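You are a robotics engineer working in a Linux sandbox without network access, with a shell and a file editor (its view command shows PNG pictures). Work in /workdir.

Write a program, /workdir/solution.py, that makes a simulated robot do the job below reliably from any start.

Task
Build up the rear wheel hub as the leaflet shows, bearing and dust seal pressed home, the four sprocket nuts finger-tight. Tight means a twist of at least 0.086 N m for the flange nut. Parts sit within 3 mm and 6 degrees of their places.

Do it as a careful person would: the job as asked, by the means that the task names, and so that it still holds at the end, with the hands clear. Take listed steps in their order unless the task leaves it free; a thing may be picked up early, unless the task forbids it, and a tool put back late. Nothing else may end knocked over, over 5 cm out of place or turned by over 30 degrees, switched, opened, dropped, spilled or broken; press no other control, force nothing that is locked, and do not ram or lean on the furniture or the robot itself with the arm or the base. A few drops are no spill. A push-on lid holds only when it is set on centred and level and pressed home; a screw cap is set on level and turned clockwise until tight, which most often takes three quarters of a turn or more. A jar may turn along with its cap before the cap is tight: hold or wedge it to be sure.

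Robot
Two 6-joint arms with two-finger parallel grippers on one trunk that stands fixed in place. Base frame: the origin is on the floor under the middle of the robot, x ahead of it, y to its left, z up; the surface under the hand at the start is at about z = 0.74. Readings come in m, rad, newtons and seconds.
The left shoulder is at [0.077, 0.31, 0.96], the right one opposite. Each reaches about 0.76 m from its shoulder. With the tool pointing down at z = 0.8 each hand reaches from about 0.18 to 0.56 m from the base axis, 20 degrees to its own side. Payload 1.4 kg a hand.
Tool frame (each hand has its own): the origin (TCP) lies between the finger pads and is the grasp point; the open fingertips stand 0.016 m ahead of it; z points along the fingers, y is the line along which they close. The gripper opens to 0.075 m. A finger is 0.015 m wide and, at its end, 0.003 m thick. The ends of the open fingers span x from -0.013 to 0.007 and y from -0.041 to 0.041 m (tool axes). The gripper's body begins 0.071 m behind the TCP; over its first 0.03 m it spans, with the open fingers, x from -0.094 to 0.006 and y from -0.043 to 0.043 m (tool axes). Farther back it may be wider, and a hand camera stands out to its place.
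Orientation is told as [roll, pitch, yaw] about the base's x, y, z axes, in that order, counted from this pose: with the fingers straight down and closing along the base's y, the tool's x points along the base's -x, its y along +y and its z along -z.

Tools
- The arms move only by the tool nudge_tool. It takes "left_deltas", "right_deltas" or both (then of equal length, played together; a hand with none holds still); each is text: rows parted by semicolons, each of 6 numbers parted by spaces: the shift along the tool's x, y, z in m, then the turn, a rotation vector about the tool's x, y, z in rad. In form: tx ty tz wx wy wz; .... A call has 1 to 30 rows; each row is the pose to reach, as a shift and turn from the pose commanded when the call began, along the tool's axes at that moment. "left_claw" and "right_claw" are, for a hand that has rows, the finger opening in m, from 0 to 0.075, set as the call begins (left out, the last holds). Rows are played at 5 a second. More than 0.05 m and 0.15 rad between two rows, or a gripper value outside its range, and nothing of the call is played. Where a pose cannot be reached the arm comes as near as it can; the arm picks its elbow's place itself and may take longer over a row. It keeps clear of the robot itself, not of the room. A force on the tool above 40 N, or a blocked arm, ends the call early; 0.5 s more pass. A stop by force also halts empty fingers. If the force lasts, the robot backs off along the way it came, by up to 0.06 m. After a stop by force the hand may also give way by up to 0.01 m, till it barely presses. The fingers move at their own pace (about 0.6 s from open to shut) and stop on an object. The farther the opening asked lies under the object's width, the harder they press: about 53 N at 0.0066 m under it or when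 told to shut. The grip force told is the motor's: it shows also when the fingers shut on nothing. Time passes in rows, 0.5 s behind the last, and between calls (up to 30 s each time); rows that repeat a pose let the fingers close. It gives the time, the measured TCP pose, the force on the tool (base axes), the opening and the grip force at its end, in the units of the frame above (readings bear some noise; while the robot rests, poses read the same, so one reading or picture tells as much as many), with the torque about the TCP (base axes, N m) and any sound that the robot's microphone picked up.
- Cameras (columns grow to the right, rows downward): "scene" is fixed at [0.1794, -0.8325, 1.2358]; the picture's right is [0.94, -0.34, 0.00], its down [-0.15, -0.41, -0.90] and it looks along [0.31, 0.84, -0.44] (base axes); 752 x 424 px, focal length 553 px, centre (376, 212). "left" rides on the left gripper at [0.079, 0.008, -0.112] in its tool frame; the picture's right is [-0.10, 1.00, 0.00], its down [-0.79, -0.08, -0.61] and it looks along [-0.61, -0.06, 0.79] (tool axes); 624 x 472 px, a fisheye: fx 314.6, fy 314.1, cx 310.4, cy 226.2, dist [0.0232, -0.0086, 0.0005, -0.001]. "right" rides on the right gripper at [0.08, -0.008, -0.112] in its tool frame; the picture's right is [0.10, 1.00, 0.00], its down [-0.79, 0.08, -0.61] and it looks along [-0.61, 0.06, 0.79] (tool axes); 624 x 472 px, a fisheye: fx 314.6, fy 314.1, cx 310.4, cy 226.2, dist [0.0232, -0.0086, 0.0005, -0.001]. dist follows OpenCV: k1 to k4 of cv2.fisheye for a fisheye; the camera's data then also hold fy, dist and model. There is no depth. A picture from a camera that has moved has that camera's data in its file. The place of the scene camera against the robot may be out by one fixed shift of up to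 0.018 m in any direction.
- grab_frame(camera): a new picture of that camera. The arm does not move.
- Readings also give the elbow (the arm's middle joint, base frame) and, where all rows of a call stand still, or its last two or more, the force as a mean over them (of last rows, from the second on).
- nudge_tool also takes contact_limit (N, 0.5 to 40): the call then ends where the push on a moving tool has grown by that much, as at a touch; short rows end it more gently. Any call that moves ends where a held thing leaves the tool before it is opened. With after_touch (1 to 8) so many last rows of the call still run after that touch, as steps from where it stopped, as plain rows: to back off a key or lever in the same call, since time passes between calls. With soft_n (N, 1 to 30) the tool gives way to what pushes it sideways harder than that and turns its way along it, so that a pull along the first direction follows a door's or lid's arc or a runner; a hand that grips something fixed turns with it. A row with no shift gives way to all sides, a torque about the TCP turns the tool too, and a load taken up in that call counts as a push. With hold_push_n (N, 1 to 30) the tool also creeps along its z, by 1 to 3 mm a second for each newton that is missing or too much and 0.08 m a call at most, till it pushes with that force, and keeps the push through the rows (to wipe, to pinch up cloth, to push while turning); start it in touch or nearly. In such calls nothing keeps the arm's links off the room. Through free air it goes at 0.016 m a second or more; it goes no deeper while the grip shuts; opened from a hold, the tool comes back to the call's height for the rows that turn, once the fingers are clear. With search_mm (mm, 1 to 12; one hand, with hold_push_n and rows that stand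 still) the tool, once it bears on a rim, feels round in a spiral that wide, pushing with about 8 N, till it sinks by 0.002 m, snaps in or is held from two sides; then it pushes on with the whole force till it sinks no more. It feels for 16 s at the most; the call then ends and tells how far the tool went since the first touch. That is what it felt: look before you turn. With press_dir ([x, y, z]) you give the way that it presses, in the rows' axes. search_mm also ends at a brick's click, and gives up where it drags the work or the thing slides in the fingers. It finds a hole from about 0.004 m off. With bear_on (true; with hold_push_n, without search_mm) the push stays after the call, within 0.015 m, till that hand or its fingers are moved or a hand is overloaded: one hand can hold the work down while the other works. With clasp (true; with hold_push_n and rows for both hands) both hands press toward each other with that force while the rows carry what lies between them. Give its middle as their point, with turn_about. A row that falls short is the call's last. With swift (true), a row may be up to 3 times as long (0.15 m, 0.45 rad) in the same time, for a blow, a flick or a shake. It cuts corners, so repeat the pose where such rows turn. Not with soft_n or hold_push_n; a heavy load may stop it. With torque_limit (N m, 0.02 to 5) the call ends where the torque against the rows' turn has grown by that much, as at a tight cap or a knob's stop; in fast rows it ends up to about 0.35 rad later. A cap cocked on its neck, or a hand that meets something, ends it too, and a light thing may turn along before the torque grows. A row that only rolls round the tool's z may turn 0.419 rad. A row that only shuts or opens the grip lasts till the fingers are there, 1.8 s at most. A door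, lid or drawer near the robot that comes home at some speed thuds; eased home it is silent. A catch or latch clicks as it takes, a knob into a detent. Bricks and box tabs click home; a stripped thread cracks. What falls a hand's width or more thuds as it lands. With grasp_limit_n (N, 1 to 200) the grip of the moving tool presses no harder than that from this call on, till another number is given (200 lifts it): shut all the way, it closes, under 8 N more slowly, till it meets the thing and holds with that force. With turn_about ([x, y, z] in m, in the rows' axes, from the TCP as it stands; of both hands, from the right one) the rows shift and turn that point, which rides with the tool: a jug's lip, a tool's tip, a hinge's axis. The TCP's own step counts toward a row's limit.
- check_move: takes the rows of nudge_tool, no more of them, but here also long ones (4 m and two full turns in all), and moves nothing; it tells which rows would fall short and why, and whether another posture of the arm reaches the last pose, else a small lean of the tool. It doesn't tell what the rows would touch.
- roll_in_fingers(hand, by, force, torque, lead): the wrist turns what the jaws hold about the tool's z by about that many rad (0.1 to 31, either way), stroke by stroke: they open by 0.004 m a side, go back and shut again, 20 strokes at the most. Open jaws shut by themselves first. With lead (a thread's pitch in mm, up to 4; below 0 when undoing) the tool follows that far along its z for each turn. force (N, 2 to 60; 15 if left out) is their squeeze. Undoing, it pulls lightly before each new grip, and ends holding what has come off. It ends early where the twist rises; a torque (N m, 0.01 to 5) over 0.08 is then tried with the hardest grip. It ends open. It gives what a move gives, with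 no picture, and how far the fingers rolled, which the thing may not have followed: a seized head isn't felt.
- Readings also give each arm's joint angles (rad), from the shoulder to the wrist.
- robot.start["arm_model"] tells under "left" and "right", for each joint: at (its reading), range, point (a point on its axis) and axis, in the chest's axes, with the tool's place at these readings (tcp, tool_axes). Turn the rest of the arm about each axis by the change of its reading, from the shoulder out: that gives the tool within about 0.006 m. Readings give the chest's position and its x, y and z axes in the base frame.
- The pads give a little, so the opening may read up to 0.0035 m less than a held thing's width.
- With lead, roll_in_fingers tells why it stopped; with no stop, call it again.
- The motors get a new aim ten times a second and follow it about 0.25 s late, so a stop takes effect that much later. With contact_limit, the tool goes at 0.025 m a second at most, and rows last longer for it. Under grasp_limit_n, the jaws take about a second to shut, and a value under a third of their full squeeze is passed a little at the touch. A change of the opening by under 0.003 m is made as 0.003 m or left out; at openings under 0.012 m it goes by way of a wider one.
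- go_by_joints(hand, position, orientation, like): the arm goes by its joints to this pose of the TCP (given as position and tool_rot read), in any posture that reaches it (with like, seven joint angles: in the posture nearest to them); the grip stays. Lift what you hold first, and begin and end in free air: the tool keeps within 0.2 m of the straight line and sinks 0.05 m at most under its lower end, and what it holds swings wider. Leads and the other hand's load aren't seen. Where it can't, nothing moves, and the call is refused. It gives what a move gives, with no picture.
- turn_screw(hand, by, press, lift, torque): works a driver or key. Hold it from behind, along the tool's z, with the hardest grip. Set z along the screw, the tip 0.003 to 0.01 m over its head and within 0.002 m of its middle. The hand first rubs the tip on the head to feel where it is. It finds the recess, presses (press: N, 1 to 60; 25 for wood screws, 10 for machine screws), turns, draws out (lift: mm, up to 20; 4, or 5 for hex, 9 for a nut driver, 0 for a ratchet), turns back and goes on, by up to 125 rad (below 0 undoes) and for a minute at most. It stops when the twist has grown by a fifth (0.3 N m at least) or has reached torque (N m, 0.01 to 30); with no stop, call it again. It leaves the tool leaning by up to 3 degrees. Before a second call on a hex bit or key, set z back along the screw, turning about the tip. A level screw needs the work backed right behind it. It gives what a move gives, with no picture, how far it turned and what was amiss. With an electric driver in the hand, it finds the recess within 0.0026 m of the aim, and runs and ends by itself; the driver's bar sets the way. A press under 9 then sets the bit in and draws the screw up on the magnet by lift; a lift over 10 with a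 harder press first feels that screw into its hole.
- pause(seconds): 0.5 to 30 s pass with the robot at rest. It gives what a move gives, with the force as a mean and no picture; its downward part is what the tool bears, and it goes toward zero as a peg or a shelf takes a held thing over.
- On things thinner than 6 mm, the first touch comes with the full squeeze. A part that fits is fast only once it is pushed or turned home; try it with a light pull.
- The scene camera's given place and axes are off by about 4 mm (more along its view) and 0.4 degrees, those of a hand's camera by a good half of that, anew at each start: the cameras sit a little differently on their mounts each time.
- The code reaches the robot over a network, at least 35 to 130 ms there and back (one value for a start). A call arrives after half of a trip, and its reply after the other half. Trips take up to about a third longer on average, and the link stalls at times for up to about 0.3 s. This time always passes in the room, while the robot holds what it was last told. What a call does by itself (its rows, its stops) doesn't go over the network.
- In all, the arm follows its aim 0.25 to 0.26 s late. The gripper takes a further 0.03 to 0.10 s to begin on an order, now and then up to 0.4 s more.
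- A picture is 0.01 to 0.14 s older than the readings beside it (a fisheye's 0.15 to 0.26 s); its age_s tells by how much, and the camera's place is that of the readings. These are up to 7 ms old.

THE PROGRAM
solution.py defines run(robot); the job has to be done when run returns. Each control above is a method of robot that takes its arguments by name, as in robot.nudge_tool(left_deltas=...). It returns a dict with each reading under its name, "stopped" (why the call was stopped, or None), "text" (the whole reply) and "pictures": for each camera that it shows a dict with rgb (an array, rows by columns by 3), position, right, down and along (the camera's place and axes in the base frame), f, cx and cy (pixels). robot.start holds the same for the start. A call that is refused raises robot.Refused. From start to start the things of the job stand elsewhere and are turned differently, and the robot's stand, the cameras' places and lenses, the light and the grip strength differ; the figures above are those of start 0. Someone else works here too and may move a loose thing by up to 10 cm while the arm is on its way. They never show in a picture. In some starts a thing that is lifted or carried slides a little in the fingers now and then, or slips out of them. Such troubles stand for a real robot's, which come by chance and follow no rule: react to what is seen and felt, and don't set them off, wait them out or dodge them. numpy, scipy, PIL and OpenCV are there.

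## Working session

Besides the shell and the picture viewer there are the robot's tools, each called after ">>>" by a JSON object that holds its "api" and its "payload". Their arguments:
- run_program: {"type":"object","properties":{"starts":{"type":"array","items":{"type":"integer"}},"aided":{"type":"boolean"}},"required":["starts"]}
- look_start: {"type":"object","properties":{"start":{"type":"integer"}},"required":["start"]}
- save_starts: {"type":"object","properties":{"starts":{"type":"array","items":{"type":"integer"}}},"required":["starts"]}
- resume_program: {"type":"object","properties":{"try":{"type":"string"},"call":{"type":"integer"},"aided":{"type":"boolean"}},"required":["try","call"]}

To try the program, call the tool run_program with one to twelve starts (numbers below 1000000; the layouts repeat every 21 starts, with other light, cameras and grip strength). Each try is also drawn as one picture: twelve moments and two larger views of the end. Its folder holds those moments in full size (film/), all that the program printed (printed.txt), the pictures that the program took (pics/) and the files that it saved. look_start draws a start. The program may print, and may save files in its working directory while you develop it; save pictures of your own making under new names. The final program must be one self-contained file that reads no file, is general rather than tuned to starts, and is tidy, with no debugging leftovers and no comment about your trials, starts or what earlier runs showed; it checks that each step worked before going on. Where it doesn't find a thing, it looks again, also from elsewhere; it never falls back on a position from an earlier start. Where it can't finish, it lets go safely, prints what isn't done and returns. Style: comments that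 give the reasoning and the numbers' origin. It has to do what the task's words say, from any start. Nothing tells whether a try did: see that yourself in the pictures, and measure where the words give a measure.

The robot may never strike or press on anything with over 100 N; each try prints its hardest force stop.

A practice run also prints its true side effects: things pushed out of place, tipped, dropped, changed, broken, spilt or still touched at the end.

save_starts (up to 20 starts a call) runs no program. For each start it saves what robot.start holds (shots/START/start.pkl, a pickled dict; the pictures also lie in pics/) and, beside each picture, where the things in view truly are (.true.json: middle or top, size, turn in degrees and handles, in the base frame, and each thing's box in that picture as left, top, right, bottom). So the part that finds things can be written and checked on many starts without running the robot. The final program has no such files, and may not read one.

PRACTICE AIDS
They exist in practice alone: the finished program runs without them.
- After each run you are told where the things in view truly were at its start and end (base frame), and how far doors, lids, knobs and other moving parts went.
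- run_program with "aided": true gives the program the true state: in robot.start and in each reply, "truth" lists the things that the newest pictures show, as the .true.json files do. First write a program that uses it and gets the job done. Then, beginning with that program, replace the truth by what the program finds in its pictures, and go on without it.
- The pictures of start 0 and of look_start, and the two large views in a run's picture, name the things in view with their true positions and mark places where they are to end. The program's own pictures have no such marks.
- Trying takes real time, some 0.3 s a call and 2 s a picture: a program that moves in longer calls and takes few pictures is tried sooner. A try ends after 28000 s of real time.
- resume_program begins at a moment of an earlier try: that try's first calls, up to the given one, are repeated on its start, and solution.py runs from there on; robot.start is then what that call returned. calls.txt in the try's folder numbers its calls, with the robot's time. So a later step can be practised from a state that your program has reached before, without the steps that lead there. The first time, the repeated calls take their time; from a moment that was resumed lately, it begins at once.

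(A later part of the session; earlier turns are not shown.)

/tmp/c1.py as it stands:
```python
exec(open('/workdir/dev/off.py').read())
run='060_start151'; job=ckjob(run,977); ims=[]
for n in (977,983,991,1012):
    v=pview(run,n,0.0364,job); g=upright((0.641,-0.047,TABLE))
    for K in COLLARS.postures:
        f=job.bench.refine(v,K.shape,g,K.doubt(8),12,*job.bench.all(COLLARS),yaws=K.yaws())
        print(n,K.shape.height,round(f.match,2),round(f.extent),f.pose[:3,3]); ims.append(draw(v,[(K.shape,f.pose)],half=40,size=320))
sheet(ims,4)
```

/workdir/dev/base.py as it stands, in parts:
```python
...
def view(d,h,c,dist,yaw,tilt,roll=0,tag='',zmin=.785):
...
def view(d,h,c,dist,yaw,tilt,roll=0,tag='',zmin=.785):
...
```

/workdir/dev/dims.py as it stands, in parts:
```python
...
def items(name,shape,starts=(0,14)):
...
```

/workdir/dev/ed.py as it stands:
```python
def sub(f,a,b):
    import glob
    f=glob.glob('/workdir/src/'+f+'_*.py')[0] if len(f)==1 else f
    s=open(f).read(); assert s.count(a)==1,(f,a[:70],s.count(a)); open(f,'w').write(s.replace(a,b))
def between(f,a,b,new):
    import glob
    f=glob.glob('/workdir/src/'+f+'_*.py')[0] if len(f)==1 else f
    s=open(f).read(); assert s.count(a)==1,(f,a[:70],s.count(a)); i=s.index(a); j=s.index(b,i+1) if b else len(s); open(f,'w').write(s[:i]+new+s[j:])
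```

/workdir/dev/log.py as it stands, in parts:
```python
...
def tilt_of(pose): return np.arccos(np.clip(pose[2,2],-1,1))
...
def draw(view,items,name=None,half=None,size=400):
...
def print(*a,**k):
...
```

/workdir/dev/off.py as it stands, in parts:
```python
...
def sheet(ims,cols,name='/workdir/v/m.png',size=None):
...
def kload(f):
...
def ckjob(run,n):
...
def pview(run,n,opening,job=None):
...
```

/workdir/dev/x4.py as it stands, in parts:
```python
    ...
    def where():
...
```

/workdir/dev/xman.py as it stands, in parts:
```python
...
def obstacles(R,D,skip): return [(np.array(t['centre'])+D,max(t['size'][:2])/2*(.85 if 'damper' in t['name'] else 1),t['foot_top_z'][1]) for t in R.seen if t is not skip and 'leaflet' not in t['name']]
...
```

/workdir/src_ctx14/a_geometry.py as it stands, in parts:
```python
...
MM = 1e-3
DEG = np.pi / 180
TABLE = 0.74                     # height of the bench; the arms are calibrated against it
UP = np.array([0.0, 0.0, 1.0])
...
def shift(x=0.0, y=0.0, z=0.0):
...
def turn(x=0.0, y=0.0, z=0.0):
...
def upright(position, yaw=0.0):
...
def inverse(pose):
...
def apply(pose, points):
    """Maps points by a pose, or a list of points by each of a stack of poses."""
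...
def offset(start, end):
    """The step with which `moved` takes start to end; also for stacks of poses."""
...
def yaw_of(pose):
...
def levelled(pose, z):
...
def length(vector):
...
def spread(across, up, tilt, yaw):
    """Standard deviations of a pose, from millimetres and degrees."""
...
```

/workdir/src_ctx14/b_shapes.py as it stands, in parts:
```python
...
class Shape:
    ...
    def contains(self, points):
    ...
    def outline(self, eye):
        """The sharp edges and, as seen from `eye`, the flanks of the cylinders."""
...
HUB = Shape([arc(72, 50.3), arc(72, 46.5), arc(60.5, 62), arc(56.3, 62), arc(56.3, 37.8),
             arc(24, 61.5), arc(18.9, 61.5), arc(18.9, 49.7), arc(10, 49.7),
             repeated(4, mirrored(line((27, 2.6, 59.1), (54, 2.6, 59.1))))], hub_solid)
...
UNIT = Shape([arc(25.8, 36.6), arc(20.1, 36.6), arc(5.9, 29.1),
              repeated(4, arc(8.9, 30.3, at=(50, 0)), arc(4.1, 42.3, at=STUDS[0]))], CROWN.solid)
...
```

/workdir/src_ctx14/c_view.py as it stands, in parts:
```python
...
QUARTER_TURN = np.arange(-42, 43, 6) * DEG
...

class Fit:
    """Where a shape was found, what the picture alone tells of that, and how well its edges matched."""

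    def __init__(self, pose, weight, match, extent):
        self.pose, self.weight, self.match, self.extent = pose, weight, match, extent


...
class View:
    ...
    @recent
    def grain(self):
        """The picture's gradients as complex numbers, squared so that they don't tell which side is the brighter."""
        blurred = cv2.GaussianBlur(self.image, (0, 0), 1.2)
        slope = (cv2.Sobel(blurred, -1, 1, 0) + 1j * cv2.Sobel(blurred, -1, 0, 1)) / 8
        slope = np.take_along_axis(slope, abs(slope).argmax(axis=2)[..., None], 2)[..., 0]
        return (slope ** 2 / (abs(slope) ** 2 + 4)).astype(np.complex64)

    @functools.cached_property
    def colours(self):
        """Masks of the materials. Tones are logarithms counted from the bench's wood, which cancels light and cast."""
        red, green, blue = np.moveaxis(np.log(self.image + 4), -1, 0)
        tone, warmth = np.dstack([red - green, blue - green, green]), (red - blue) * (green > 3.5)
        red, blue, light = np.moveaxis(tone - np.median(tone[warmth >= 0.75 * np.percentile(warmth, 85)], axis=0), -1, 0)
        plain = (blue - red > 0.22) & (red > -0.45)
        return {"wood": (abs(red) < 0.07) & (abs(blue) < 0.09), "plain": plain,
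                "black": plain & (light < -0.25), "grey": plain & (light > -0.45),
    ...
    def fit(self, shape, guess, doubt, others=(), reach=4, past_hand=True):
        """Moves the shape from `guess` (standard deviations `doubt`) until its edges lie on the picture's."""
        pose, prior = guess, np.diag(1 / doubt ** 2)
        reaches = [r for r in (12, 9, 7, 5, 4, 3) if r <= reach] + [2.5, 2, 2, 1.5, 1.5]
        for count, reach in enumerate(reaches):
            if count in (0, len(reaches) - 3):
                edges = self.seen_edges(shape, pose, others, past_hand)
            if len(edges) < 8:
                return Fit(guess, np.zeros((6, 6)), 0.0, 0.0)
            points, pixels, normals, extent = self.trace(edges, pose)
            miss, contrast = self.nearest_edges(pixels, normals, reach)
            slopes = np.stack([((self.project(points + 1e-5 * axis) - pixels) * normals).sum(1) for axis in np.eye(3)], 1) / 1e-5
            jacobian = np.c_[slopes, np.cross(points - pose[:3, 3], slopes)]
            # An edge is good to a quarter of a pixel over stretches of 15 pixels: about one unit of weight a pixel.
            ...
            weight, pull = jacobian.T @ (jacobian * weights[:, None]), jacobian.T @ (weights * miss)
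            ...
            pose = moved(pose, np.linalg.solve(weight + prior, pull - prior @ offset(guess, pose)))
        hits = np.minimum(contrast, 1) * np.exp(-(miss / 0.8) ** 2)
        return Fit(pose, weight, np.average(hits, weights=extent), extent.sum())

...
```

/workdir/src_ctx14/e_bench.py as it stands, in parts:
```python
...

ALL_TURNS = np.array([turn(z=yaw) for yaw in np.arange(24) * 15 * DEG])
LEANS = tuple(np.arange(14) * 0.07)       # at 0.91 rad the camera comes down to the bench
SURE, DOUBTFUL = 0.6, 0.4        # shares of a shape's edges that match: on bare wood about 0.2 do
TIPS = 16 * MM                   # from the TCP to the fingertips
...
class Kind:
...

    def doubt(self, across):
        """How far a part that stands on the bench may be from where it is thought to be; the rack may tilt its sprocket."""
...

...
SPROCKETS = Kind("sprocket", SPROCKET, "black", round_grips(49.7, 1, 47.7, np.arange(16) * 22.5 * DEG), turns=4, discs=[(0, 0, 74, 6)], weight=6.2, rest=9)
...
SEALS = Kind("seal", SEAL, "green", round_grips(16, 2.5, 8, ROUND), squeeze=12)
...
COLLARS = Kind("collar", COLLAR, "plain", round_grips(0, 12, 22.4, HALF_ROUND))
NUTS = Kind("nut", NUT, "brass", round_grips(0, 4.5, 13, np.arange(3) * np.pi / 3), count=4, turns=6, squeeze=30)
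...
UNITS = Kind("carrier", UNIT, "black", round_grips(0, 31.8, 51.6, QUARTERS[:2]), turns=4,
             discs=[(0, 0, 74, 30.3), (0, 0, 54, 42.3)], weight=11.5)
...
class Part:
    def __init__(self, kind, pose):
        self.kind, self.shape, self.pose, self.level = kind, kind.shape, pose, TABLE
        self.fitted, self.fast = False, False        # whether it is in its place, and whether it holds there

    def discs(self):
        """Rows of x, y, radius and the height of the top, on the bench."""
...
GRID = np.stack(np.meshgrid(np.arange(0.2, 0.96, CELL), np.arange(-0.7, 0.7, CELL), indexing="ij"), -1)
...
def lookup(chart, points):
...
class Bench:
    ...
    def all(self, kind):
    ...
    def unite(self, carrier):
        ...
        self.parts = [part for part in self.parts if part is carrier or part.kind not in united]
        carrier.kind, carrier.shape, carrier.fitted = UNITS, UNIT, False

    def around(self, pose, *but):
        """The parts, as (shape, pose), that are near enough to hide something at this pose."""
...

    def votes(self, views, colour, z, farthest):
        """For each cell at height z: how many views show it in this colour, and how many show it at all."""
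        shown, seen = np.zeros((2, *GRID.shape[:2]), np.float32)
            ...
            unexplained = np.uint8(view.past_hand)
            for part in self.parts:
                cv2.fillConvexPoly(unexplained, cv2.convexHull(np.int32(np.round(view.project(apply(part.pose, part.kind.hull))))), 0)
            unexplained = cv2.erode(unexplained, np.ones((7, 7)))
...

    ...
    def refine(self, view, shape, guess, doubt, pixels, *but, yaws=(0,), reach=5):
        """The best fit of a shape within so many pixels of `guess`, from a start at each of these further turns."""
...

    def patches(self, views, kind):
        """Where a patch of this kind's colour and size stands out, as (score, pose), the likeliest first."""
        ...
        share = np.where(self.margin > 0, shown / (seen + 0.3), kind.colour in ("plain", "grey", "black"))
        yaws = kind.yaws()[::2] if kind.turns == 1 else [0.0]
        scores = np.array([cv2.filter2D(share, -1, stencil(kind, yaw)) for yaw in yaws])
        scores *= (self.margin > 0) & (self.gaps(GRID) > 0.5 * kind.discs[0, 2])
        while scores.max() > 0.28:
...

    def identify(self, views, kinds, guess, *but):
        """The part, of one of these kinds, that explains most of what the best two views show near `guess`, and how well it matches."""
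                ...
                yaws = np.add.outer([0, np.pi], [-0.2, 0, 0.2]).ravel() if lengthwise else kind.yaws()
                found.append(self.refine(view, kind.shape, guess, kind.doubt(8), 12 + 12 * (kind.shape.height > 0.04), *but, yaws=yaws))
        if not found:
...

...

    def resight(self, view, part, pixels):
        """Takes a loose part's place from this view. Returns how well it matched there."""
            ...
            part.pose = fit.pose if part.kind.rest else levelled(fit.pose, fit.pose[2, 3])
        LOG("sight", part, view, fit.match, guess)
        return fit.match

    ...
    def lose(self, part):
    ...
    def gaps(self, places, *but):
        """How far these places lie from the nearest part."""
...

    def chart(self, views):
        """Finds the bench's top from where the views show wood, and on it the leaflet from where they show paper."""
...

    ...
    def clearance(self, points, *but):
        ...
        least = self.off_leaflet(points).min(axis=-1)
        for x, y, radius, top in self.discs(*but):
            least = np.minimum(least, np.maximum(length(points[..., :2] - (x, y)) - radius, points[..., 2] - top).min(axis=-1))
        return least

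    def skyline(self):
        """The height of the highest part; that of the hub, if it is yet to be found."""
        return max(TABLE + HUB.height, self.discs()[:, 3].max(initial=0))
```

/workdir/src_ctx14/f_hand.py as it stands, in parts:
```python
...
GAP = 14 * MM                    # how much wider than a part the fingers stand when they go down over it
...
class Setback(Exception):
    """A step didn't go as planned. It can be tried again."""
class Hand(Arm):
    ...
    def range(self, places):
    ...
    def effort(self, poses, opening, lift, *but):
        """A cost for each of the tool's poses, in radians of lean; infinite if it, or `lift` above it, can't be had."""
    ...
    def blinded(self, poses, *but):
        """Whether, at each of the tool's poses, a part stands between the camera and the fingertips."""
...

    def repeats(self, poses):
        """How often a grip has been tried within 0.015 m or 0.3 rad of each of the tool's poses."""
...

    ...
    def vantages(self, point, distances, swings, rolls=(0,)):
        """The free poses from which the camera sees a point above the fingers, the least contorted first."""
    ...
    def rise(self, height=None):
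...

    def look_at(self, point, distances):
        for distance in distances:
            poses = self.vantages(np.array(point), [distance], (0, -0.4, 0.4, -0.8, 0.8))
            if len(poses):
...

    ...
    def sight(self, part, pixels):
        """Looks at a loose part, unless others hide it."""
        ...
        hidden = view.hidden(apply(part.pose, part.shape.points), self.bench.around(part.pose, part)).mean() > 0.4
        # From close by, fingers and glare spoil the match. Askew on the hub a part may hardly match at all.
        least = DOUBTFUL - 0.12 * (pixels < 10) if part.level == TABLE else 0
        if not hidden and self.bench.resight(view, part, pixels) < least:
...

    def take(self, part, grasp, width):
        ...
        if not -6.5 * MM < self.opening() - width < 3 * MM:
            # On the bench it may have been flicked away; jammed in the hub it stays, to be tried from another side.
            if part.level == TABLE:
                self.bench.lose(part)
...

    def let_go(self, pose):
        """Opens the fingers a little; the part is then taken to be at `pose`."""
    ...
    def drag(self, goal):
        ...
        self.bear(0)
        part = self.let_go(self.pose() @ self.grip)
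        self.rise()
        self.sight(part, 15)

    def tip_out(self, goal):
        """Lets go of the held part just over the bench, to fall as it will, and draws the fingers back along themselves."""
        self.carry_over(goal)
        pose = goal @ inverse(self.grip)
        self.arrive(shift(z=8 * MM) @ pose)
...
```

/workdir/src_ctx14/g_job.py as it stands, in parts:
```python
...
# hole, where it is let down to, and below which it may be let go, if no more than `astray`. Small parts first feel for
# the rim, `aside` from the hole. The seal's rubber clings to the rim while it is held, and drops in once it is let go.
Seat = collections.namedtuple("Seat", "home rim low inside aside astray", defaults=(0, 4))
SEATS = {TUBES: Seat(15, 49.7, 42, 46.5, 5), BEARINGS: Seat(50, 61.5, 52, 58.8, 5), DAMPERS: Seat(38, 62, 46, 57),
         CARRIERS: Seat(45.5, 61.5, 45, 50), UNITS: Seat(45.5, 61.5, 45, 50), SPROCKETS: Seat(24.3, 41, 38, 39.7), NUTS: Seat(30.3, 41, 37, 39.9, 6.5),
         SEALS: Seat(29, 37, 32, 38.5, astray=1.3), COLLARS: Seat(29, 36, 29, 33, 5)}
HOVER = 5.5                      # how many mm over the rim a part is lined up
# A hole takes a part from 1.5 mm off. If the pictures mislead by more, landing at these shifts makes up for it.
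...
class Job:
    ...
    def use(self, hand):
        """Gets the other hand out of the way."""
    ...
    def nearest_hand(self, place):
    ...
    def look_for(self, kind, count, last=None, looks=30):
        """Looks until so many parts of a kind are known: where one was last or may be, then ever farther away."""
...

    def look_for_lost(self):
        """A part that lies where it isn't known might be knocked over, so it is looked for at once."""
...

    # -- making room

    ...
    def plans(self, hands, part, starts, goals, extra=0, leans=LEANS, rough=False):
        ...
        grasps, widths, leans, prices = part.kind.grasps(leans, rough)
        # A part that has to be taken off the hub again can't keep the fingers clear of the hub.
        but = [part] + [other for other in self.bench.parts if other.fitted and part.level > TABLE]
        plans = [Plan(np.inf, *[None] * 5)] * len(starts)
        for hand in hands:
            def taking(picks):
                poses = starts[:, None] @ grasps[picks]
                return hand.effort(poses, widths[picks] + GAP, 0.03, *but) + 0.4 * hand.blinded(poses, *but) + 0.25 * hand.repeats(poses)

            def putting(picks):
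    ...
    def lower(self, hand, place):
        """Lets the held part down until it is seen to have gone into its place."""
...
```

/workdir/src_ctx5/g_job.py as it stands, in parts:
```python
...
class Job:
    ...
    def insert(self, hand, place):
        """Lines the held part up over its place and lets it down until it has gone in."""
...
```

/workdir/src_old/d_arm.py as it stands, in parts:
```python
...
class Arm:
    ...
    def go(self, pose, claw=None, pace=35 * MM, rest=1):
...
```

View /workdir/v/m.png

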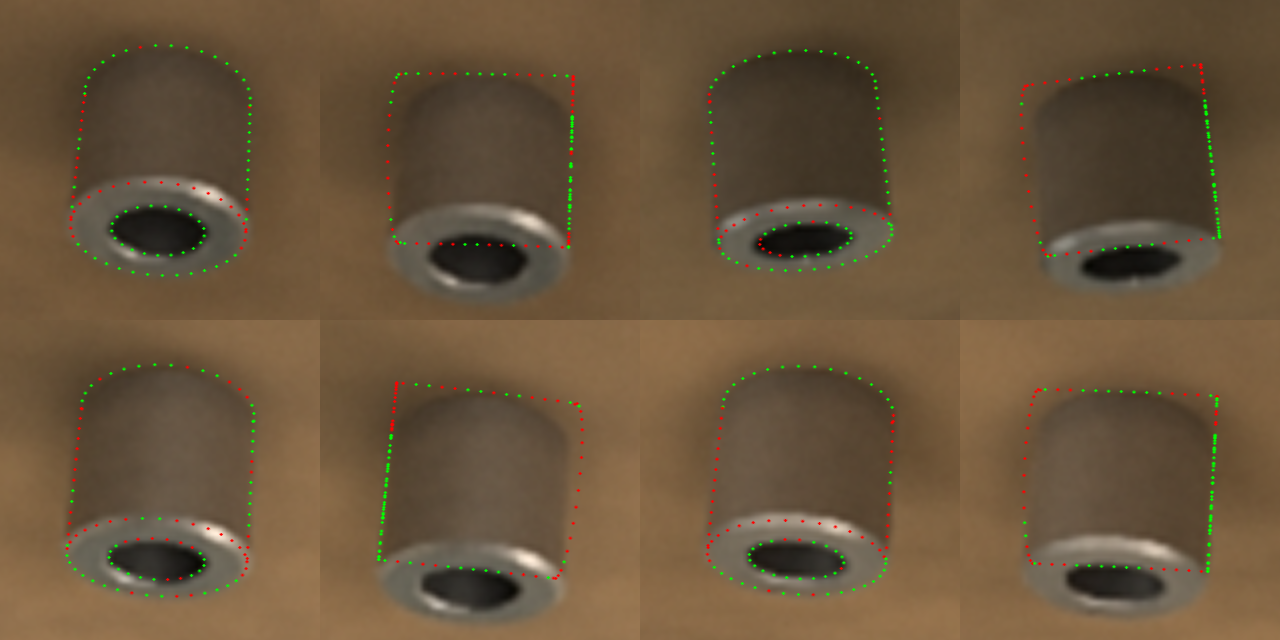

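```bash
cd /workdir; cat > /tmp/e1.py <<'E'
exec(open('/workdir/dev/ed.py').read())
sub('c','''        hits = np.minimum(contrast, 1) * np.exp(-(miss / 0.8) ** 2)
        return Fit(pose, weight, np.average(hits, weights=extent), extent.sum())''','''        hits, extent = np.minimum(contrast, 1) * np.exp(-(miss / 0.8) ** 2), extent / crowding(pixels, normals, extent)
        return Fit(pose, weight, np.average(hits, weights=extent), extent.sum())''')
sub('c','''class Fit:''','''def crowding(pixels, normals, extent):
    """How many edges run together at each point of one, as the circles on a face do that is seen edge-on."""
    apart = (pixels @ (1, 1j) - (pixels @ (1, 1j))[:, None]) / (normals @ (1, 1j))[:, None]
    near = np.exp(-(apart.real / 1.5) ** 2 - (apart.imag / 5) ** 2) * (normals @ normals.T) ** 2
    return np.maximum(near @ extent / (5 * np.sqrt(np.pi)), 1)


class Fit:''')
E
python /tmp/e1.py; python /tmp/c1.py; ls runs/060_start151/k | sed 's/.*_//' | sort | uniq -c; sed -n 80,125p dev/log.py | cut -c1-260
```

```text
977 0.022 0.62 283 [ 0.644 -0.043  0.74 ]
977 0.022354912092746683 0.44 287 [ 0.644 -0.044  0.741]
983 0.022 0.64 275 [ 0.645 -0.047  0.74 ]
983 0.022354912092746683 0.47 180 [ 0.64  -0.042  0.74 ]
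991 0.022 0.56 289 [ 0.643 -0.042  0.741]
991 0.022354912092746683 0.47 185 [ 0.64  -0.047  0.74 ]
1012 0.022 0.54 285 [ 0.646 -0.046  0.741]
1012 0.022354912092746683 0.5 182 [ 0.641 -0.045  0.739]
     83 gauge.pkl
     39 height.pkl
      1 identify-259.pkl
      2 identify-40.pkl
      4 identify-42.pkl
      1 identify-43.pkl
      2 identify-44.pkl
      6 identify-45.pkl
      1 identify-46.pkl
        if len(kinds)>1 and max(f.match for f in fits.ravel())>.45:
            p,t=true_of(kinds[0],guess[:3,3]); W(tag,kinds[0].name,mm(guess[:2,3]),'->',np.argmax(ev),np.round(ev),[round(float(max(f.match for f in e)),2) for e in fits],'TRUE',t and (mm(p-guess[:3,3]),t.get('tilt'),'h%.0f'%(1e3*np.ptp(t['foot_top_z']))))
            best=fits[np.argmax(ev)]; v=J.bench.best_views(views,kinds[0],guess)[0]; draw(v,[(kinds[np.argmax(ev)].shape,best[0].pose)],name+'%d'%(guess[1,3]*1e3)); keep(tag+'%d'%(guess[1,3]*1e3),v,guess=guess,sort=kinds[0],parts=J.bench.parts)
    elif tag=='patch':
        if J.bench.dropped and a[2]>.35: W(tag,a[0],mm(a[1]),'s %.2f m %.2f'%a[2:])
    elif tag=='base':
        view,fit,others,held=a; d=offset(J.base.pose,fit.pose); DEV['basefit']=fit; _,T=true_of(J.base.kind,fit.pose[:3,3]); ye=wrapped(yaw_of(fit.pose)-T['yaw']*DEG,np.pi/2)/DEG if T else 0; abs(ye)>2.5 and W('  YAW ERROR %.1f'%ye)
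        if fit.match<.5 or (not held and (length(d[:3])>.004 or abs(d[5])>.02)): W('  base m %.2f'%fit.match,six(d)); draw(view,[(J.base.shape,fit.pose,others)],name); keep(tag,view,parts=J.bench.parts,base=J.base,others=others)
    elif tag=='sight':
        part,view,m,old=a; (m<.6 or length(offset(old,part.pose)[:3])>.0025) and W(tag,part.kind.name,'m %.2f moved'%m,six(offset(old,part.pose)),'z %.1f'%(1e3*(part.pose[2,3]-TABLE))); draw(view,[(part.shape,part.pose)],name)
    elif tag=='grip':
        hand,view,fit,grasp=a; W(tag,'w%.1f m %.2f'%(hand.opening()*1e3,fit.match),'off',six(offset(np.eye(4),grasp@hand.grip))); draw(view,[(hand.part.shape,fit.pose)],name)
    elif tag=='arrive':
        h,P=a
        with open('arrive.txt','a') as f: _print(DEV['n'],int(h.side=='left'),h.part.kind.weight if h.part else 0,h.arrivals,*np.r_[P[:3,3],offset(h.pose(),P),h.trim].round(5),file=f)
    elif tag=='held':
        hand,view,fit,guess=a
        if length(offset(guess,fit.pose)[:3])>.001 or fit.match<.55: W('  held m %.2f slid'%fit.match,six(offset(guess,fit.pose))); draw(view,[(hand.part.shape,fit.pose)],name)
    elif tag in('circle','press','stroke','miss'): W(tag,*[six(x) if isinstance(x,np.ndarray) else '%.4g'%x if isinstance(x,float) else x for x in a])
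    else: W(tag,*['%.4g'%x if isinstance(x,float) else x for x in a])
def upgrade(job):
    class F: start=pickle.load(open('/workdir/shots/0/start.pkl','rb')); Refused=Exception
    fresh=Job(F)
    for o,f in [(job,fresh),(job.bench,fresh.bench),*zip(job.hands,fresh.hands)]:
        for k,v in f.__dict__.items(): o.__dict__.setdefault(k,v)
_print=print
def print(*a,**k):
    if not k: W('>>',*a)
    if k or not str(a[0]).startswith('Done'): _print(*[str(x)[:110] for x in a] if not k else a,**k)
def run(robot):
    R=Spy(robot); cfg=CFG
    if cfg.get('resume'):
        S=load(cfg['resume'],R); job=S['job']; DEV.update(n=S['n'],step=S['step']); job.refusal=R.Refused; upgrade(job); exec(cfg.get('fix',''))
    else: job=Job(R)
    DEV['job']=job; left=[s for s in job.steps()[DEV['step']:cfg.get('until')] if s[0] not in cfg.get('skip',())]
    try:
        while left and job.persevere(left[0][1]):
            print('Done:',left.pop(0)[0]); DEV['step']+=1
            r=job.hands[0].readings; r.pop('pictures',None); dump('ck%02d.pkl'%DEV['step'],dict(job=job,n=DEV['n'],step=DEV['step'])); W('CHECKPOINT',DEV['step'])
        job.persevere(job.withdraw)
    except Exception: _print(traceback.format_exc()[-700:]); W(traceback.format_exc())
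    print('Not done: '+left[0][0] if left else 'ALL DONE','t=%.0f'%DEV['t'])
_run=run
def run(robot):
    cfg=CFG
    if not cfg.get('exp'): return _run(robot)
```

```bash
cd /workdir; cat > /tmp/c2.py <<'E'
exec(open('/workdir/dev/off.py').read())
import collections,random
random.seed(1); R=collections.defaultdict(list); real=crowding
fs=glob.glob('/workdir/runs/060_start15[14568]/k/*_height.pkl')+random.sample(glob.glob('/workdir/runs/060_start15[14568]/k/*_gauge.pkl'),120)
for f in fs:
    o=kload(f); v=o['view']; b=Bench(); b.parts=o['parts']
    if 'part' in o: items=[(o['part'].kind.name,o['part'].shape,o['part'].pose,b.around(o['part'].pose,o['part']))]
    else: items=[('held '+o['held'].kind.name,o['held'].kind.gripped,o['fit'].pose,b.around(o['base'].pose)),('base '+o['base'].kind.name,o['base'].shape,o['base'].pose,b.around(o['base'].pose,o['base'])+[(o['held'].shape,o['fit'].pose)])]
    for name,shape,pose,oth in items:
        ms=[]
        for c in (lambda *a:1,real):
            crowding=c; t=time.time(); ms.append(v.fit(shape,pose,spread(.3,.3,.2,.5),oth,2).match); ms.append(time.time()-t)
        R[name].append(ms)
for k,a in R.items():
    a=np.array(a); print(k,len(a),'m %.2f'%np.median(a[:,0]),'change',np.percentile(a[:,2]-a[:,0],(0,50,100)).round(3),'ms %.0f %.0f'%tuple(1e3*np.median(a[:,[1,3]],axis=0)))
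E
python /tmp/c2.py
```

```text
bearing 10 m 0.77 change [0.001 0.007 0.017] ms 15 13
nut 157 m 0.77 change [-0.016 -0.003  0.007] ms 18 16
seal 10 m 0.41 change [-0.017  0.005  0.023] ms 29 28
collar 5 m 0.71 change [-0.009 -0.001  0.011] ms 23 21
sprocket 5 m 0.77 change [0.004 0.01  0.017] ms 39 39
tube 5 m 0.56 change [0.003 0.007 0.011] ms 10 7
carrier 5 m 0.67 change [0.01  0.011 0.017] ms 51 54
held sprocket 5 m 0.82 change [0.001 0.002 0.005] ms 40 39
base carrier 54 m 0.68 change [-0.     0.004  0.014] ms 86 88
held damper 36 m 0.68 change [-0.018  0.002  0.018] ms 20 18
base hub 66 m 0.76 change [-0.019 -0.001  0.013] ms 58 67
held nut 34 m 0.80 change [-0.001  0.001  0.015] ms 16 15
held tube 8 m 0.58 change [-0.002  0.002  0.008] ms 9 7
held collar 11 m 0.63 change [-0.001  0.001  0.005] ms 22 20
held carrier 8 m 0.73 change [0.004 0.012 0.016] ms 48 50
held bearing 14 m 0.66 change [-0.     0.004  0.013] ms 14 12
held seal 4 m 0.76 change [0.002 0.004 0.011] ms 28 26
```

```bash
cd /workdir; cat src/a_geometry.py | sed -n 14,98p; cat dev/ed.py
```

```text
TABLE = 0.74                     # height of the bench; the arms are calibrated against it
UP = np.array([0.0, 0.0, 1.0])
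DOWNWARD = np.diag([-1.0, 1.0, -1.0])    # the tool's axes at roll = pitch = yaw = 0


# ---------------------------------------------------------------- poses (4 x 4 matrices)

def rigid(rotation, position=(0, 0, 0)):
    pose = np.eye(4)
    pose[:3, :3], pose[:3, 3] = rotation, position
    return pose


def shift(x=0.0, y=0.0, z=0.0):
    return rigid(np.eye(3), (x, y, z))


def turn(x=0.0, y=0.0, z=0.0):
    return rigid(Rotation.from_rotvec([x, y, z]).as_matrix())


def upright(position, yaw=0.0):
    return shift(*position) @ turn(z=yaw)


def tool_pose(position, yaw, lean=0.0):
    """The fingers point down, swung forward by `lean` toward the heading `yaw`."""
    return upright(position, yaw) @ turn(y=-lean) @ rigid(DOWNWARD)


def inverse(pose):
    return np.linalg.inv(pose)


def apply(pose, points):
    """Maps points by a pose, or a list of points by each of a stack of poses."""
    return np.asarray(points) @ np.swapaxes(pose[..., :3, :3], -1, -2) + (pose[:3, 3] if pose.ndim == 2 else pose[..., None, :3, 3])


def moved(pose, step):
    """The pose shifted by step[:3] and turned about its own origin by step[3:], in outer axes."""
    return rigid(turn(*step[3:])[:3, :3] @ pose[:3, :3], pose[:3, 3] + step[:3])


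def offset(start, end):
    """The step with which `moved` takes start to end; also for stacks of poses."""
    rotation = end[..., :3, :3] @ np.swapaxes(start[..., :3, :3], -1, -2)
    return np.concatenate([end[..., :3, 3] - start[..., :3, 3], Rotation.from_matrix(rotation).as_rotvec()], -1)


def off_line(places, start, end):
    """How far places lie from the straight line between two points."""
    run = end - start
    along = np.clip(dot(places - start, run) / (dot(run, run) + 1e-9), 0, 1)
    return length(places - start - along[..., None] * run)


def heading(vector):
    return np.arctan2(vector[..., 1], vector[..., 0])


def yaw_of(pose):
    return heading(pose[..., :3, 0])


def levelled(pose, z):
    return upright((*pose[:2, 3], z), yaw_of(pose))


def wrapped(angle, period=2 * np.pi):
    return (angle + period / 2) % period - period / 2


def length(vector):
    return np.linalg.norm(vector, axis=-1)


def dot(first, second):
    return (first * second).sum(axis=-1)


def spread(across, up, tilt, yaw):
    """Standard deviations of a pose, from millimetres and degrees."""
    return np.array([across * MM, across * MM, up * MM, tilt * DEG, tilt * DEG, yaw * DEG])

def sub(f,a,b):
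    import glob
    f=glob.glob('/workdir/src/'+f+'_*.py')[0] if len(f)==1 else f
    s=open(f).read(); assert s.count(a)==1,(f,a[:70],s.count(a)); open(f,'w').write(s.replace(a,b))
def between(f,a,b,new):
    import glob
    f=glob.glob('/workdir/src/'+f+'_*.py')[0] if len(f)==1 else f
    s=open(f).read(); assert s.count(a)==1,(f,a[:70],s.count(a)); i=s.index(a); j=s.index(b,i+1) if b else len(s); open(f,'w').write(s[:i]+new+s[j:])
```

```bash
cd /workdir; cat > /tmp/e2.py <<'E'
exec(open('/workdir/dev/ed.py').read())
sub('e','''ALL_TURNS = np.array([turn(z=yaw) for yaw in np.arange(24) * 15 * DEG])
''','''ALL_TURNS = np.array([turn(z=yaw) for yaw in np.arange(24) * 15 * DEG])
TILTS = np.array([turn(x, y) for x, y in itertools.product(np.linspace(-0.8, 0.8, 21), repeat=2)])
''')
between('e','    def doubt(self, across):','    @functools.cache','''    def askew(self, pose):
        """Whether a part at this pose can't be taken to stand level. The rack may tilt its sprocket."""
        return self.rest or pose[2, 2] < np.cos(4 * DEG)

    def doubt(self, pose, across):
        """How far a part may be from where it is thought to be."""
        return spread(across, 3, 3, 6) if self.askew(pose) else spread(across, 1.5, 0.4, 8)

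    def settled(self, pose, relief):
        """Where a part comes to rest that is let down at this pose: it tilts as long as that brings its middle clearly lower."""
        across, middle = np.linspace(-self.radius, self.radius, 21), self.shape.height / 2
        body = np.array([*itertools.product(across, across, np.linspace(0.3 * MM, 2 * middle - 0.3 * MM, 5))])
        poses = shift(*apply(pose, middle * UP)) @ TILTS @ upright(-middle * UP, yaw_of(pose))
        points = apply(poses, body[self.shape.contains(body)])
        lifts = (lookup(relief, points) - points[..., 2]).max(axis=1)
        best = (lifts + 0.15 * self.radius * length(TILTS[:, :2, 2])).argmin()
        return shift(z=lifts[best]) @ poses[best]

''')
sub('e','''        self.fitted, self.fast = False, False        # whether it is in its place, and whether it holds there
''','''        self.fitted, self.fast = False, False        # whether it is in its place, and whether it holds there
        self.jammed = False                          # whether it is still to be taken out of that place
''')
sub('e','carrier.kind, carrier.shape, carrier.fitted = UNITS, UNIT, False','carrier.kind, carrier.shape, carrier.fitted, carrier.jammed = UNITS, UNIT, False, True')
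sub('e','''    def votes(self, views, colour, z, farthest):
        """For each cell at height z: how many views show it in this colour, and how many show it at all."""''','''    def votes(self, views, colour, z, farthest, *but):
        """For each cell at height z: how many views show it in this colour, and how many show it free of known parts."""''')
sub('e','''            for part in self.parts:
                cv2.fillConvexPoly(unexplained''','''            for part in set(self.parts) - set(but):
                cv2.fillConvexPoly(unexplained''')
between('e','    def patches(self, views, kind):','        yaws = kind.yaws()[::2]','''    def patches(self, views, kind, height=0.0, *beneath):
        """Where a patch of this kind's colour and size stands out, as (score, pose), the likeliest first."""
        level, colour = TABLE + (height or kind.rest), "grey" if beneath and kind.colour == "plain" else kind.colour
        shown, seen = self.votes(views, colour, level + kind.shape.height / 2, 0.45, *beneath)
        # Floor and leaflet are grey and black too: along their borders nothing stands out.
        share = np.where(self.margin > 0, shown / (seen + 0.3), colour in ("plain", "grey", "black"))
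''')
sub('e','''(self.gaps(GRID) > 0.5 * kind.discs[0, 2])''','''(self.gaps(GRID, *beneath) > 0.5 * kind.discs[0, 2])''')
sub('e','''kind.doubt(8), 12''','''kind.doubt(guess, 8), 12''')
between('e','    def resight(self, view, part, pixels):','        LOG("sight"','''    def search_aloft(self, views, kind):
        """Adds and returns a part that has fallen onto others, or leans on them, if each of these views shows it."""
        beneath, relief, guesses = [part for part in self.parts if part.kind.sort is not kind], self.relief(), []
        for height in np.arange(0.01, relief.max() - TABLE + 0.01, 0.015):
            for score, guess in itertools.islice(self.patches(views, kind, height, *beneath), 4):
                pose = kind.settled(guess, relief)
                if abs(pose[2, 3] - guess[2, 3]) < 0.015 and pose[2, 3] > TABLE + 2 * MM:
                    guesses.append((score, pose))
        for score, pose in sorted(guesses, key=lambda pair: -pair[0])[:6]:
            # A better place gives a better tilt, and that a better place.
            for _ in range(3):
                part, _ = self.identify(views, kind.postures, pose)
                pose = part.kind.settled(part.pose, relief) if part else pose
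            if part:
                part.level, part.pose = max(pose[2, 3], TABLE + MM), part.pose if part.kind.askew(pose) else pose
                matches = [self.resight(view, part, 8) for view in views]
                LOG("aloft", part, float(score), matches, views)
                if min(matches) > DOUBTFUL and max(matches) > SURE:
                    self.parts.append(part)
                    return part
        return None

    def resight(self, view, part, pixels):
        """Takes a loose part's place from this view. Returns how well it matched there."""
        kind = part.kind
        guess = part.pose if kind.askew(part.pose) else levelled(part.pose, part.level)
        # A nut's flats show only from close by. A large part may have turned as it was dragged.
        yaws = np.array([0, -20, 20]) * DEG if kind.sort is NUTS and pixels > 5 else QUARTER_TURN if kind.turns == 4 and pixels > 12 else [0]
        fit = self.refine(view, part.shape, guess, kind.doubt(guess, 0.4 * pixels), pixels, part, yaws=yaws)
        if fit.match > DOUBTFUL:
            part.pose = fit.pose if kind.askew(guess) else levelled(fit.pose, fit.pose[2, 3])
''')
sub('e','''    def chart(self, views):''','''    def obstacles(self, *but):
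        """The parts' discs, and one for each lost part, which may lie on top of its neighbours."""
        discs = self.discs(*but)
        for kind, place in self.lost:
            tops = discs[length(discs[:, :2] - place) < discs[:, 2] + kind.radius, 3]
            discs = np.vstack([discs, (*place, kind.radius + 0.02, tops.max(initial=TABLE) + kind.shape.height)])
        return discs

    def relief(self, *but):
        """The height of the bench, or of the parts on it, at each cell."""
        relief = np.full(GRID.shape[:2], TABLE)
        for part in set(self.parts) - set(but):
            near = length(GRID - part.pose[:2, 3]) < part.kind.radius
            for z in np.arange(part.pose[2, 3] + 0.5 * MM, part.discs()[:, 3].max() + MM, MM):
                inside = part.shape.contains(apply(inverse(part.pose), np.insert(GRID[near], 2, z, axis=1)))
                relief[near] = np.maximum(relief[near], inside * (z + 0.5 * MM))
        return relief

    def chart(self, views):''')
sub('e','''        for x, y, radius, top in self.discs(*but):
            least''','''        for x, y, radius, top in self.obstacles(*but):
            least''')
sub('e','self.discs()[:, 3].max(initial=0))','self.obstacles()[:, 3].max(initial=0))')
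E
python /tmp/e2.py; grep -n "\.doubt(\|\.level\b" src/*.py | cut -c1-170
cat > /tmp/c3.py <<'E'
exec(open('/workdir/dev/off.py').read())
ims=[]
def LOG(tag,*a):
    if tag=='aloft':
        part,score,ms,views=a; print('  aloft',part.kind.shape.height.round(3),round(score,2),np.round(ms,2),part.pose[:3,3],'tilt %.0f'%(tilt_of(part.pose)/DEG),'level',round(part.level,4))
        ims.append(draw(views[0],[(part.shape,part.pose,b.around(part.pose,part))],size=320))
for run,ns,K,op in (('060_start149',(622,628),SPROCKETS,.013),('056_start134',(454,456),SPROCKETS,.013),('060_start157',(835,844),NUTS,.013)):
    job=ckjob(run,ns[0]); b=job.bench
    for p in b.parts: p.jammed=False
    for p in b.all(K):
        if not p.fitted: b.parts.remove(p)
    if run.endswith('149'):
        o=kload('/workdir/runs/060_start149/k/'+sorted(os.listdir('/workdir/runs/060_start149/k'))[-1]); 
    vs=[pview(run,n,op,job) for n in (ns if K is SPROCKETS else (844,853))]
    t=time.time(); p=b.search_aloft(vs,K); print(run,p and p.pose[:3,3],time.time()-t)
sheet(ims,4)
E
python /tmp/c3.py
```

```text
src/e_bench.py:131:        self.kind, self.shape, self.pose, self.level = kind, kind.shape, pose, TABLE
src/e_bench.py:270:                found.append(self.refine(view, kind.shape, guess, kind.doubt(guess, 8), 12 + 12 * (kind.shape.height > 0.04), *but, yaws=yaws))
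src/e_bench.py:309:                part.level, part.pose = max(pose[2, 3], TABLE + MM), part.pose if part.kind.askew(pose) else pose
src/e_bench.py:320:        guess = part.pose if kind.askew(part.pose) else levelled(part.pose, part.level)
src/e_bench.py:323:        fit = self.refine(view, part.shape, guess, kind.doubt(guess, 0.4 * pixels), pixels, part, yaws=yaws)
src/e_bench.py:332:        if sort in self.dropped and sort.radius < 0.02 and part.level == TABLE:
src/e_bench.py:346:        for part in [part for part in self.parts if not part.fitted and part.level == TABLE and part not in but]:
src/f_hand.py:194:        least = DOUBTFUL - 0.12 * (pixels < 10) if part.level == TABLE else 0
src/f_hand.py:206:            if part.level == TABLE and np.isinf(self.effort(above(0)[None], claw, 0.02, part)[0]):
src/f_hand.py:232:            if part.level == TABLE:
src/f_hand.py:280:        self.let_go(levelled(self.pose() @ self.grip, TABLE)).level = TABLE
src/g_job.py:215:        but = [part] + [other for other in self.bench.parts if other.fitted and part.level > TABLE]
src/g_job.py:339:        guess = upright((*base.pose[:2, 3], base.level), self.base_yaw if held else yaw_of(base.pose))
src/g_job.py:344:            fits = [fit] + [fit_from(upright((*fit.pose[:2, 3], base.level), yaw_of(guess) + yaw)) for yaw in QUARTER_TURN]
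src/g_job.py:375:            loose = [part for part in loose if part.level > TABLE] or loose
src/g_job.py:376:            plan = min((onward(part, part.pose[None])[0] for part in loose if part.kind is kind and part.level == TABLE),
src/g_job.py:548:        part.fitted, part.level, self.pending = False, part.pose[2, 3] + MM, None
src/g_job.py:564:        self.base.level = TABLE + SEATS[CARRIERS].home * MM
src/g_job.py:645:            while (unit := self.find(UNITS)[0]).level > TABLE:
  aloft 0.006 0.6 [0.81 0.82] [ 0.423 -0.1    0.826] tilt 1 level 0.8207
060_start149 [ 0.423 -0.1    0.826] 4.9019434452056885
  aloft 0.006 0.47 [0.91 0.89] [ 0.496 -0.073  0.772] tilt 26 level 0.7669
056_start134 [ 0.496 -0.073  0.772] 6.191974639892578
  aloft 0.012 0.86 [0.66 0.72] [ 0.397 -0.011  0.82 ] tilt 71 level 0.8183
060_start157 [ 0.397 -0.011  0.82 ] 4.878097057342529
```

View /workdir/v/m.png

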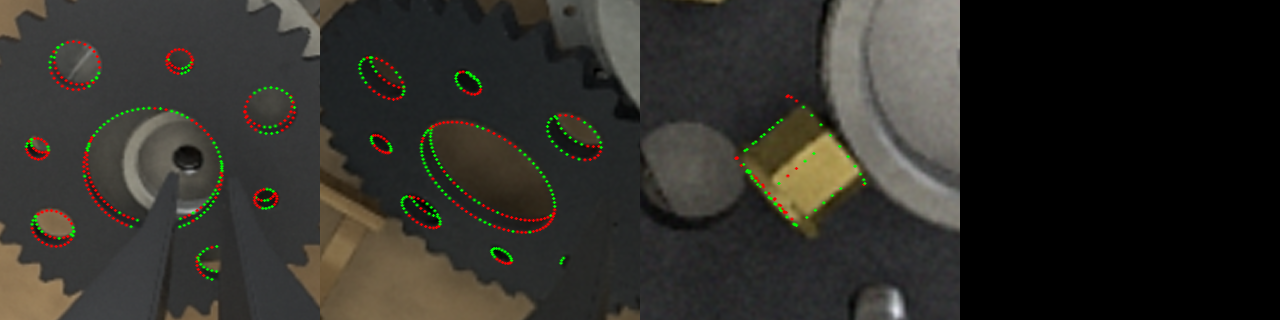

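```bash
cd /workdir; cat > /tmp/e3.py <<'E'
exec(open('/workdir/dev/ed.py').read())
sub('e','''        poses = shift(*apply(pose, middle * UP)) @ TILTS @ upright(-middle * UP, yaw_of(pose))
        points = apply(poses, body[self.shape.contains(body)])
''','''        if self.sort.radius < 0.015:
            # A stocky part lies flat in one of its ways.
            return levelled(pose, np.median(lookup(relief, apply(pose, body * 0.7))))
        poses = shift(*apply(pose, middle * UP)) @ TILTS @ upright(-middle * UP, yaw_of(pose))
        points = apply(poses, body[self.shape.contains(body)])
''')
# hand
sub('f','''    def repeats(self, poses):''','''    def digs(self, poses, opening, relief):
        """How deep, at each of the tool's poses, the hand would have to go into what lies beneath it."""
        points = apply(poses, self.outline(opening))
        return np.maximum(lookup(relief, points) - points[..., 2], 0).max(axis=-1)

    def repeats(self, poses):''')
sub('f','''    def look_at(self, point, distances):
        for distance in distances:
            poses = self.vantages(np.array(point), [distance], (0, -0.4, 0.4, -0.8, 0.8))''','''    def look_at(self, point, distances, swings=(0, -0.4, 0.4, -0.8, 0.8)):
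        for distance in distances:
            poses = self.vantages(np.array(point), [distance], swings)''')
sub('f','''Askew on the hub a part may hardly match at all.
        least = DOUBTFUL - 0.12 * (pixels < 10) if part.level == TABLE else 0''','''Jammed in the hub a part may hardly match at all.
        least = 0 if part.jammed else DOUBTFUL - 0.12 * (pixels < 10)''')
sub('f','''            # On the bench it may have been flicked away; jammed in the hub it stays, to be tried from another side.
            if part.level == TABLE:''','''            # It may have been flicked away. Jammed in the hub it stays, to be tried from another side.
            if not part.jammed:''')
sub('f','''        self.let_go(levelled(self.pose() @ self.grip, TABLE)).level = TABLE
''','''        part = self.let_go(levelled(self.pose() @ self.grip, TABLE))
        part.level, part.jammed = TABLE, False
''')
sub('f','''        part = self.let_go(self.pose() @ self.grip)
        self.rise()
        self.sight(part, 15)
''','''        part = self.let_go(self.pose() @ self.grip)
        self.rise()
        if part.level > TABLE:
            # It has come down from what it leaned on.
            self.bench.lose(part)
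        else:
            self.sight(part, 15)
''')
# job
sub('g','''is let go.
Seat = collections.namedtuple("Seat", "home rim low inside aside astray", defaults=(0, 4))''','''is let go.
# In its place a part matches its picture by at least `match`; a bare stud half matches a nut.
Seat = collections.namedtuple("Seat", "home rim low inside aside astray match", defaults=(0, 4, DOUBTFUL))''')
sub('g','''CARRIERS: Seat(45.5, 61.5, 45, 50), UNITS: Seat(45.5, 61.5, 45, 50), SPROCKETS: Seat(24.3, 41, 38, 39.7), NUTS: Seat(30.3, 41, 37, 39.9, 6.5),
         SEALS: Seat(29, 37, 32, 38.5, astray=1.3), COLLARS: Seat(29, 36, 29, 33, 5)}''','''CARRIERS: Seat(45.5, 61.5, 45, 50), UNITS: Seat(45.5, 61.5, 45, 50), SPROCKETS: Seat(24.3, 41, 38, 39.7),
         NUTS: Seat(30.3, 41, 37, 39.9, 6.5, astray=2, match=SURE), SEALS: Seat(29, 37, 32, 38.5, astray=1.3),
         COLLARS: Seat(29, 36, 29, 33, 5, match=0.52)}''')
sub('g','''        if fit.match > DOUBTFUL:
            part.pose = fit.pose
            return height''','''        if fit.match > SEATS[part.kind].match:
            part.pose = fit.pose
            return height''')
sub('g','''        part.fitted, part.level, self.pending = False, part.pose[2, 3] + MM, None''','''        part.fitted, part.jammed, part.level, self.pending = False, True, part.pose[2, 3] + MM, None''')
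between('g','    def look_for_lost(self):','    # -- making room','''    def look_aloft(self, kind, place):
        """Looks from two sides for a part that has fallen onto others near this place. Returns whether there is one."""
        if self.bench.gaps(place) > kind.radius + 0.06:
            return False
        hand, point = self.use(self.nearest_hand(place)), (*place, TABLE + HUB.height)
        part = self.bench.search_aloft([hand.look_at(point, (0.2, 0.24, 0.28, 0.34), np.multiply((0.7, 0.4, 0.1), side)) for side in (1, -1)], kind)
        if part and self.mislaid(kind) and length(offset(self.base.pose @ self.latest[1], part.pose)[:2]) < 2.5 * MM:
            self.resume(part)
        return bool(part)

    def mislaid(self, kind):
        """Whether the part that was last put in is of this kind, and has been missed in its place."""
        part, _ = self.latest
        return part and part.kind is kind and part not in self.bench.parts

    def resume(self, part):
        """Takes that part to be in its place after all."""
        part.fitted, self.pending, self.latest = True, (part, self.latest[1]), (None, None)

    def look_for_lost(self):
        """A part that lies where it isn't known might be knocked over, so it is looked for at once."""
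        while self.bench.lost:
            kind, place = self.bench.lost[0]
            count = min(len(self.bench.all(kind)) + 1, kind.count)
            try:
                if not self.look_for(kind, count, place, 1) and not self.look_aloft(kind, place):
                    self.look_for(kind, count, place, 6)
            finally:
                self.bench.lost.pop(0)

    def find(self, kind):
        """The parts of a kind that are still to be fitted; at least one."""
        self.look_for_lost()
        if not self.look_for(kind, sum(part.fitted for part in self.bench.all(kind)) + 1):
            if not self.look_aloft(kind, self.base.pose[:2, 3]) and self.mislaid(kind):
                self.bench.parts.append(self.latest[0])
                self.resume(self.latest[0])
            raise Setback(f"no {kind.name} lies on the bench")
        return [part for part in self.bench.all(kind) if not part.fitted]

''')
sub('g','''        # A part that has to be taken off the hub again can't keep the fingers clear of the hub.
        but = [part] + [other for other in self.bench.parts if other.fitted and part.level > TABLE]
''','''        # Over a part that lies on others the fingers can't keep clear of those. They only go where they dig in least.
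        aloft, but = part.level > TABLE, [part]
        if aloft:
            relief = self.bench.relief(part)
            but += [other for other in self.bench.parts if length(other.pose[:2, 3] - part.pose[:2, 3]) < other.kind.radius + part.kind.radius]
''')
sub('g','''                return hand.effort(poses, widths[picks] + GAP, 0.03, *but) + 0.4 * hand.blinded(poses, *but) + 0.25 * hand.repeats(poses)
''','''                return (hand.effort(poses, widths[picks] + GAP, 0.03, *but) + 0.4 * hand.blinded(poses, *but) + 0.25 * hand.repeats(poses)
                        + (100 * hand.digs(poses, widths[picks] + GAP, relief) if aloft else 0))
''')
E
python /tmp/e3.py; python /tmp/c3.py; sed -n 150,215p src/d_arm.py | grep -n "def " ; grep -n "def play" -A28 src/d_arm.py | cut -c1-170
```

```text
  aloft 0.006 0.6 [0.81 0.82] [ 0.423 -0.1    0.826] tilt 1 level 0.8207
060_start149 [ 0.423 -0.1    0.826] 4.737059116363525
  aloft 0.006 0.47 [0.91 0.89] [ 0.496 -0.073  0.772] tilt 26 level 0.7669
056_start134 [ 0.496 -0.073  0.772] 5.945766925811768
  aloft 0.017 0.86 [0.83 0.85] [ 0.399 -0.007  0.817] tilt 0 level 0.8166
060_start157 [ 0.399 -0.007  0.817] 4.654691934585571
5:    def __init__(self, arms):
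9:    def whitener(fit, floor):
13:    def add(self, view, fit, part):
17:    def add_fingers(self, view):
23:    def residuals(self, values):
39:    def solve(self):
111:    def play(self, path, claw=None, **options):
112-        """Commands a list of joint angles, one a row. Returns why the call stopped early, if it did."""
113-        for first in range(0, len(path), 30):
114-            rows = np.array(path[first:first + 30])
115-            steps = offset(np.eye(4), inverse(forward(self.aim)) @ forward(rows))
116-            options[self.side + "_deltas"] = "; ".join(" ".join(f"{value:.5f}" for value in step) for step in steps)
117-            if claw is not None:
118-                options[self.side + "_claw"] = float(np.clip(claw, 0, 0.075))
119-            reply = self.robot.nudge_tool(**options)
120-            self.note(reply)
121-            self.adrift |= bool(reply["stopped"]) or "out of reach" in reply["text"]
122-            self.aim = self.joints() if "the measured one" in reply["text"] else rows[-1]
123-            if reply["stopped"]:
124-                return reply["stopped"]
125-        return None
126-
127-    def anchor(self):
128-        """Rows count from the commanded pose, which is unsure after a stop. In free air, this sets it anew."""
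129-        pose, joints = shift(*SHOULDERS[self.side]) @ forward(self.aim), self.readings[self.side + "_joint angles"]
130-        angles = Rotation.from_matrix(pose[:3, :3] @ DOWNWARD).as_euler("xyz")
131-        # If the pose is refused, the arm stays adrift and this is tried again at the next one.
132-        with contextlib.suppress(self.robot.Refused):
133-            self.note(self.robot.go_by_joints(hand=self.side, position=pose[:3, 3].tolist(), orientation=angles.tolist(), like=list(joints)))
134-            self.adrift = False
135-
136-    def rows_to(self, joints, pace=35 * MM, start=None):
137-        """Even steps of the joints, short enough for the limits of a row (0.05 m, 0.15 rad)."""
138-        start = self.aim if start is None else start
139-        for count in itertools.count(1):
```

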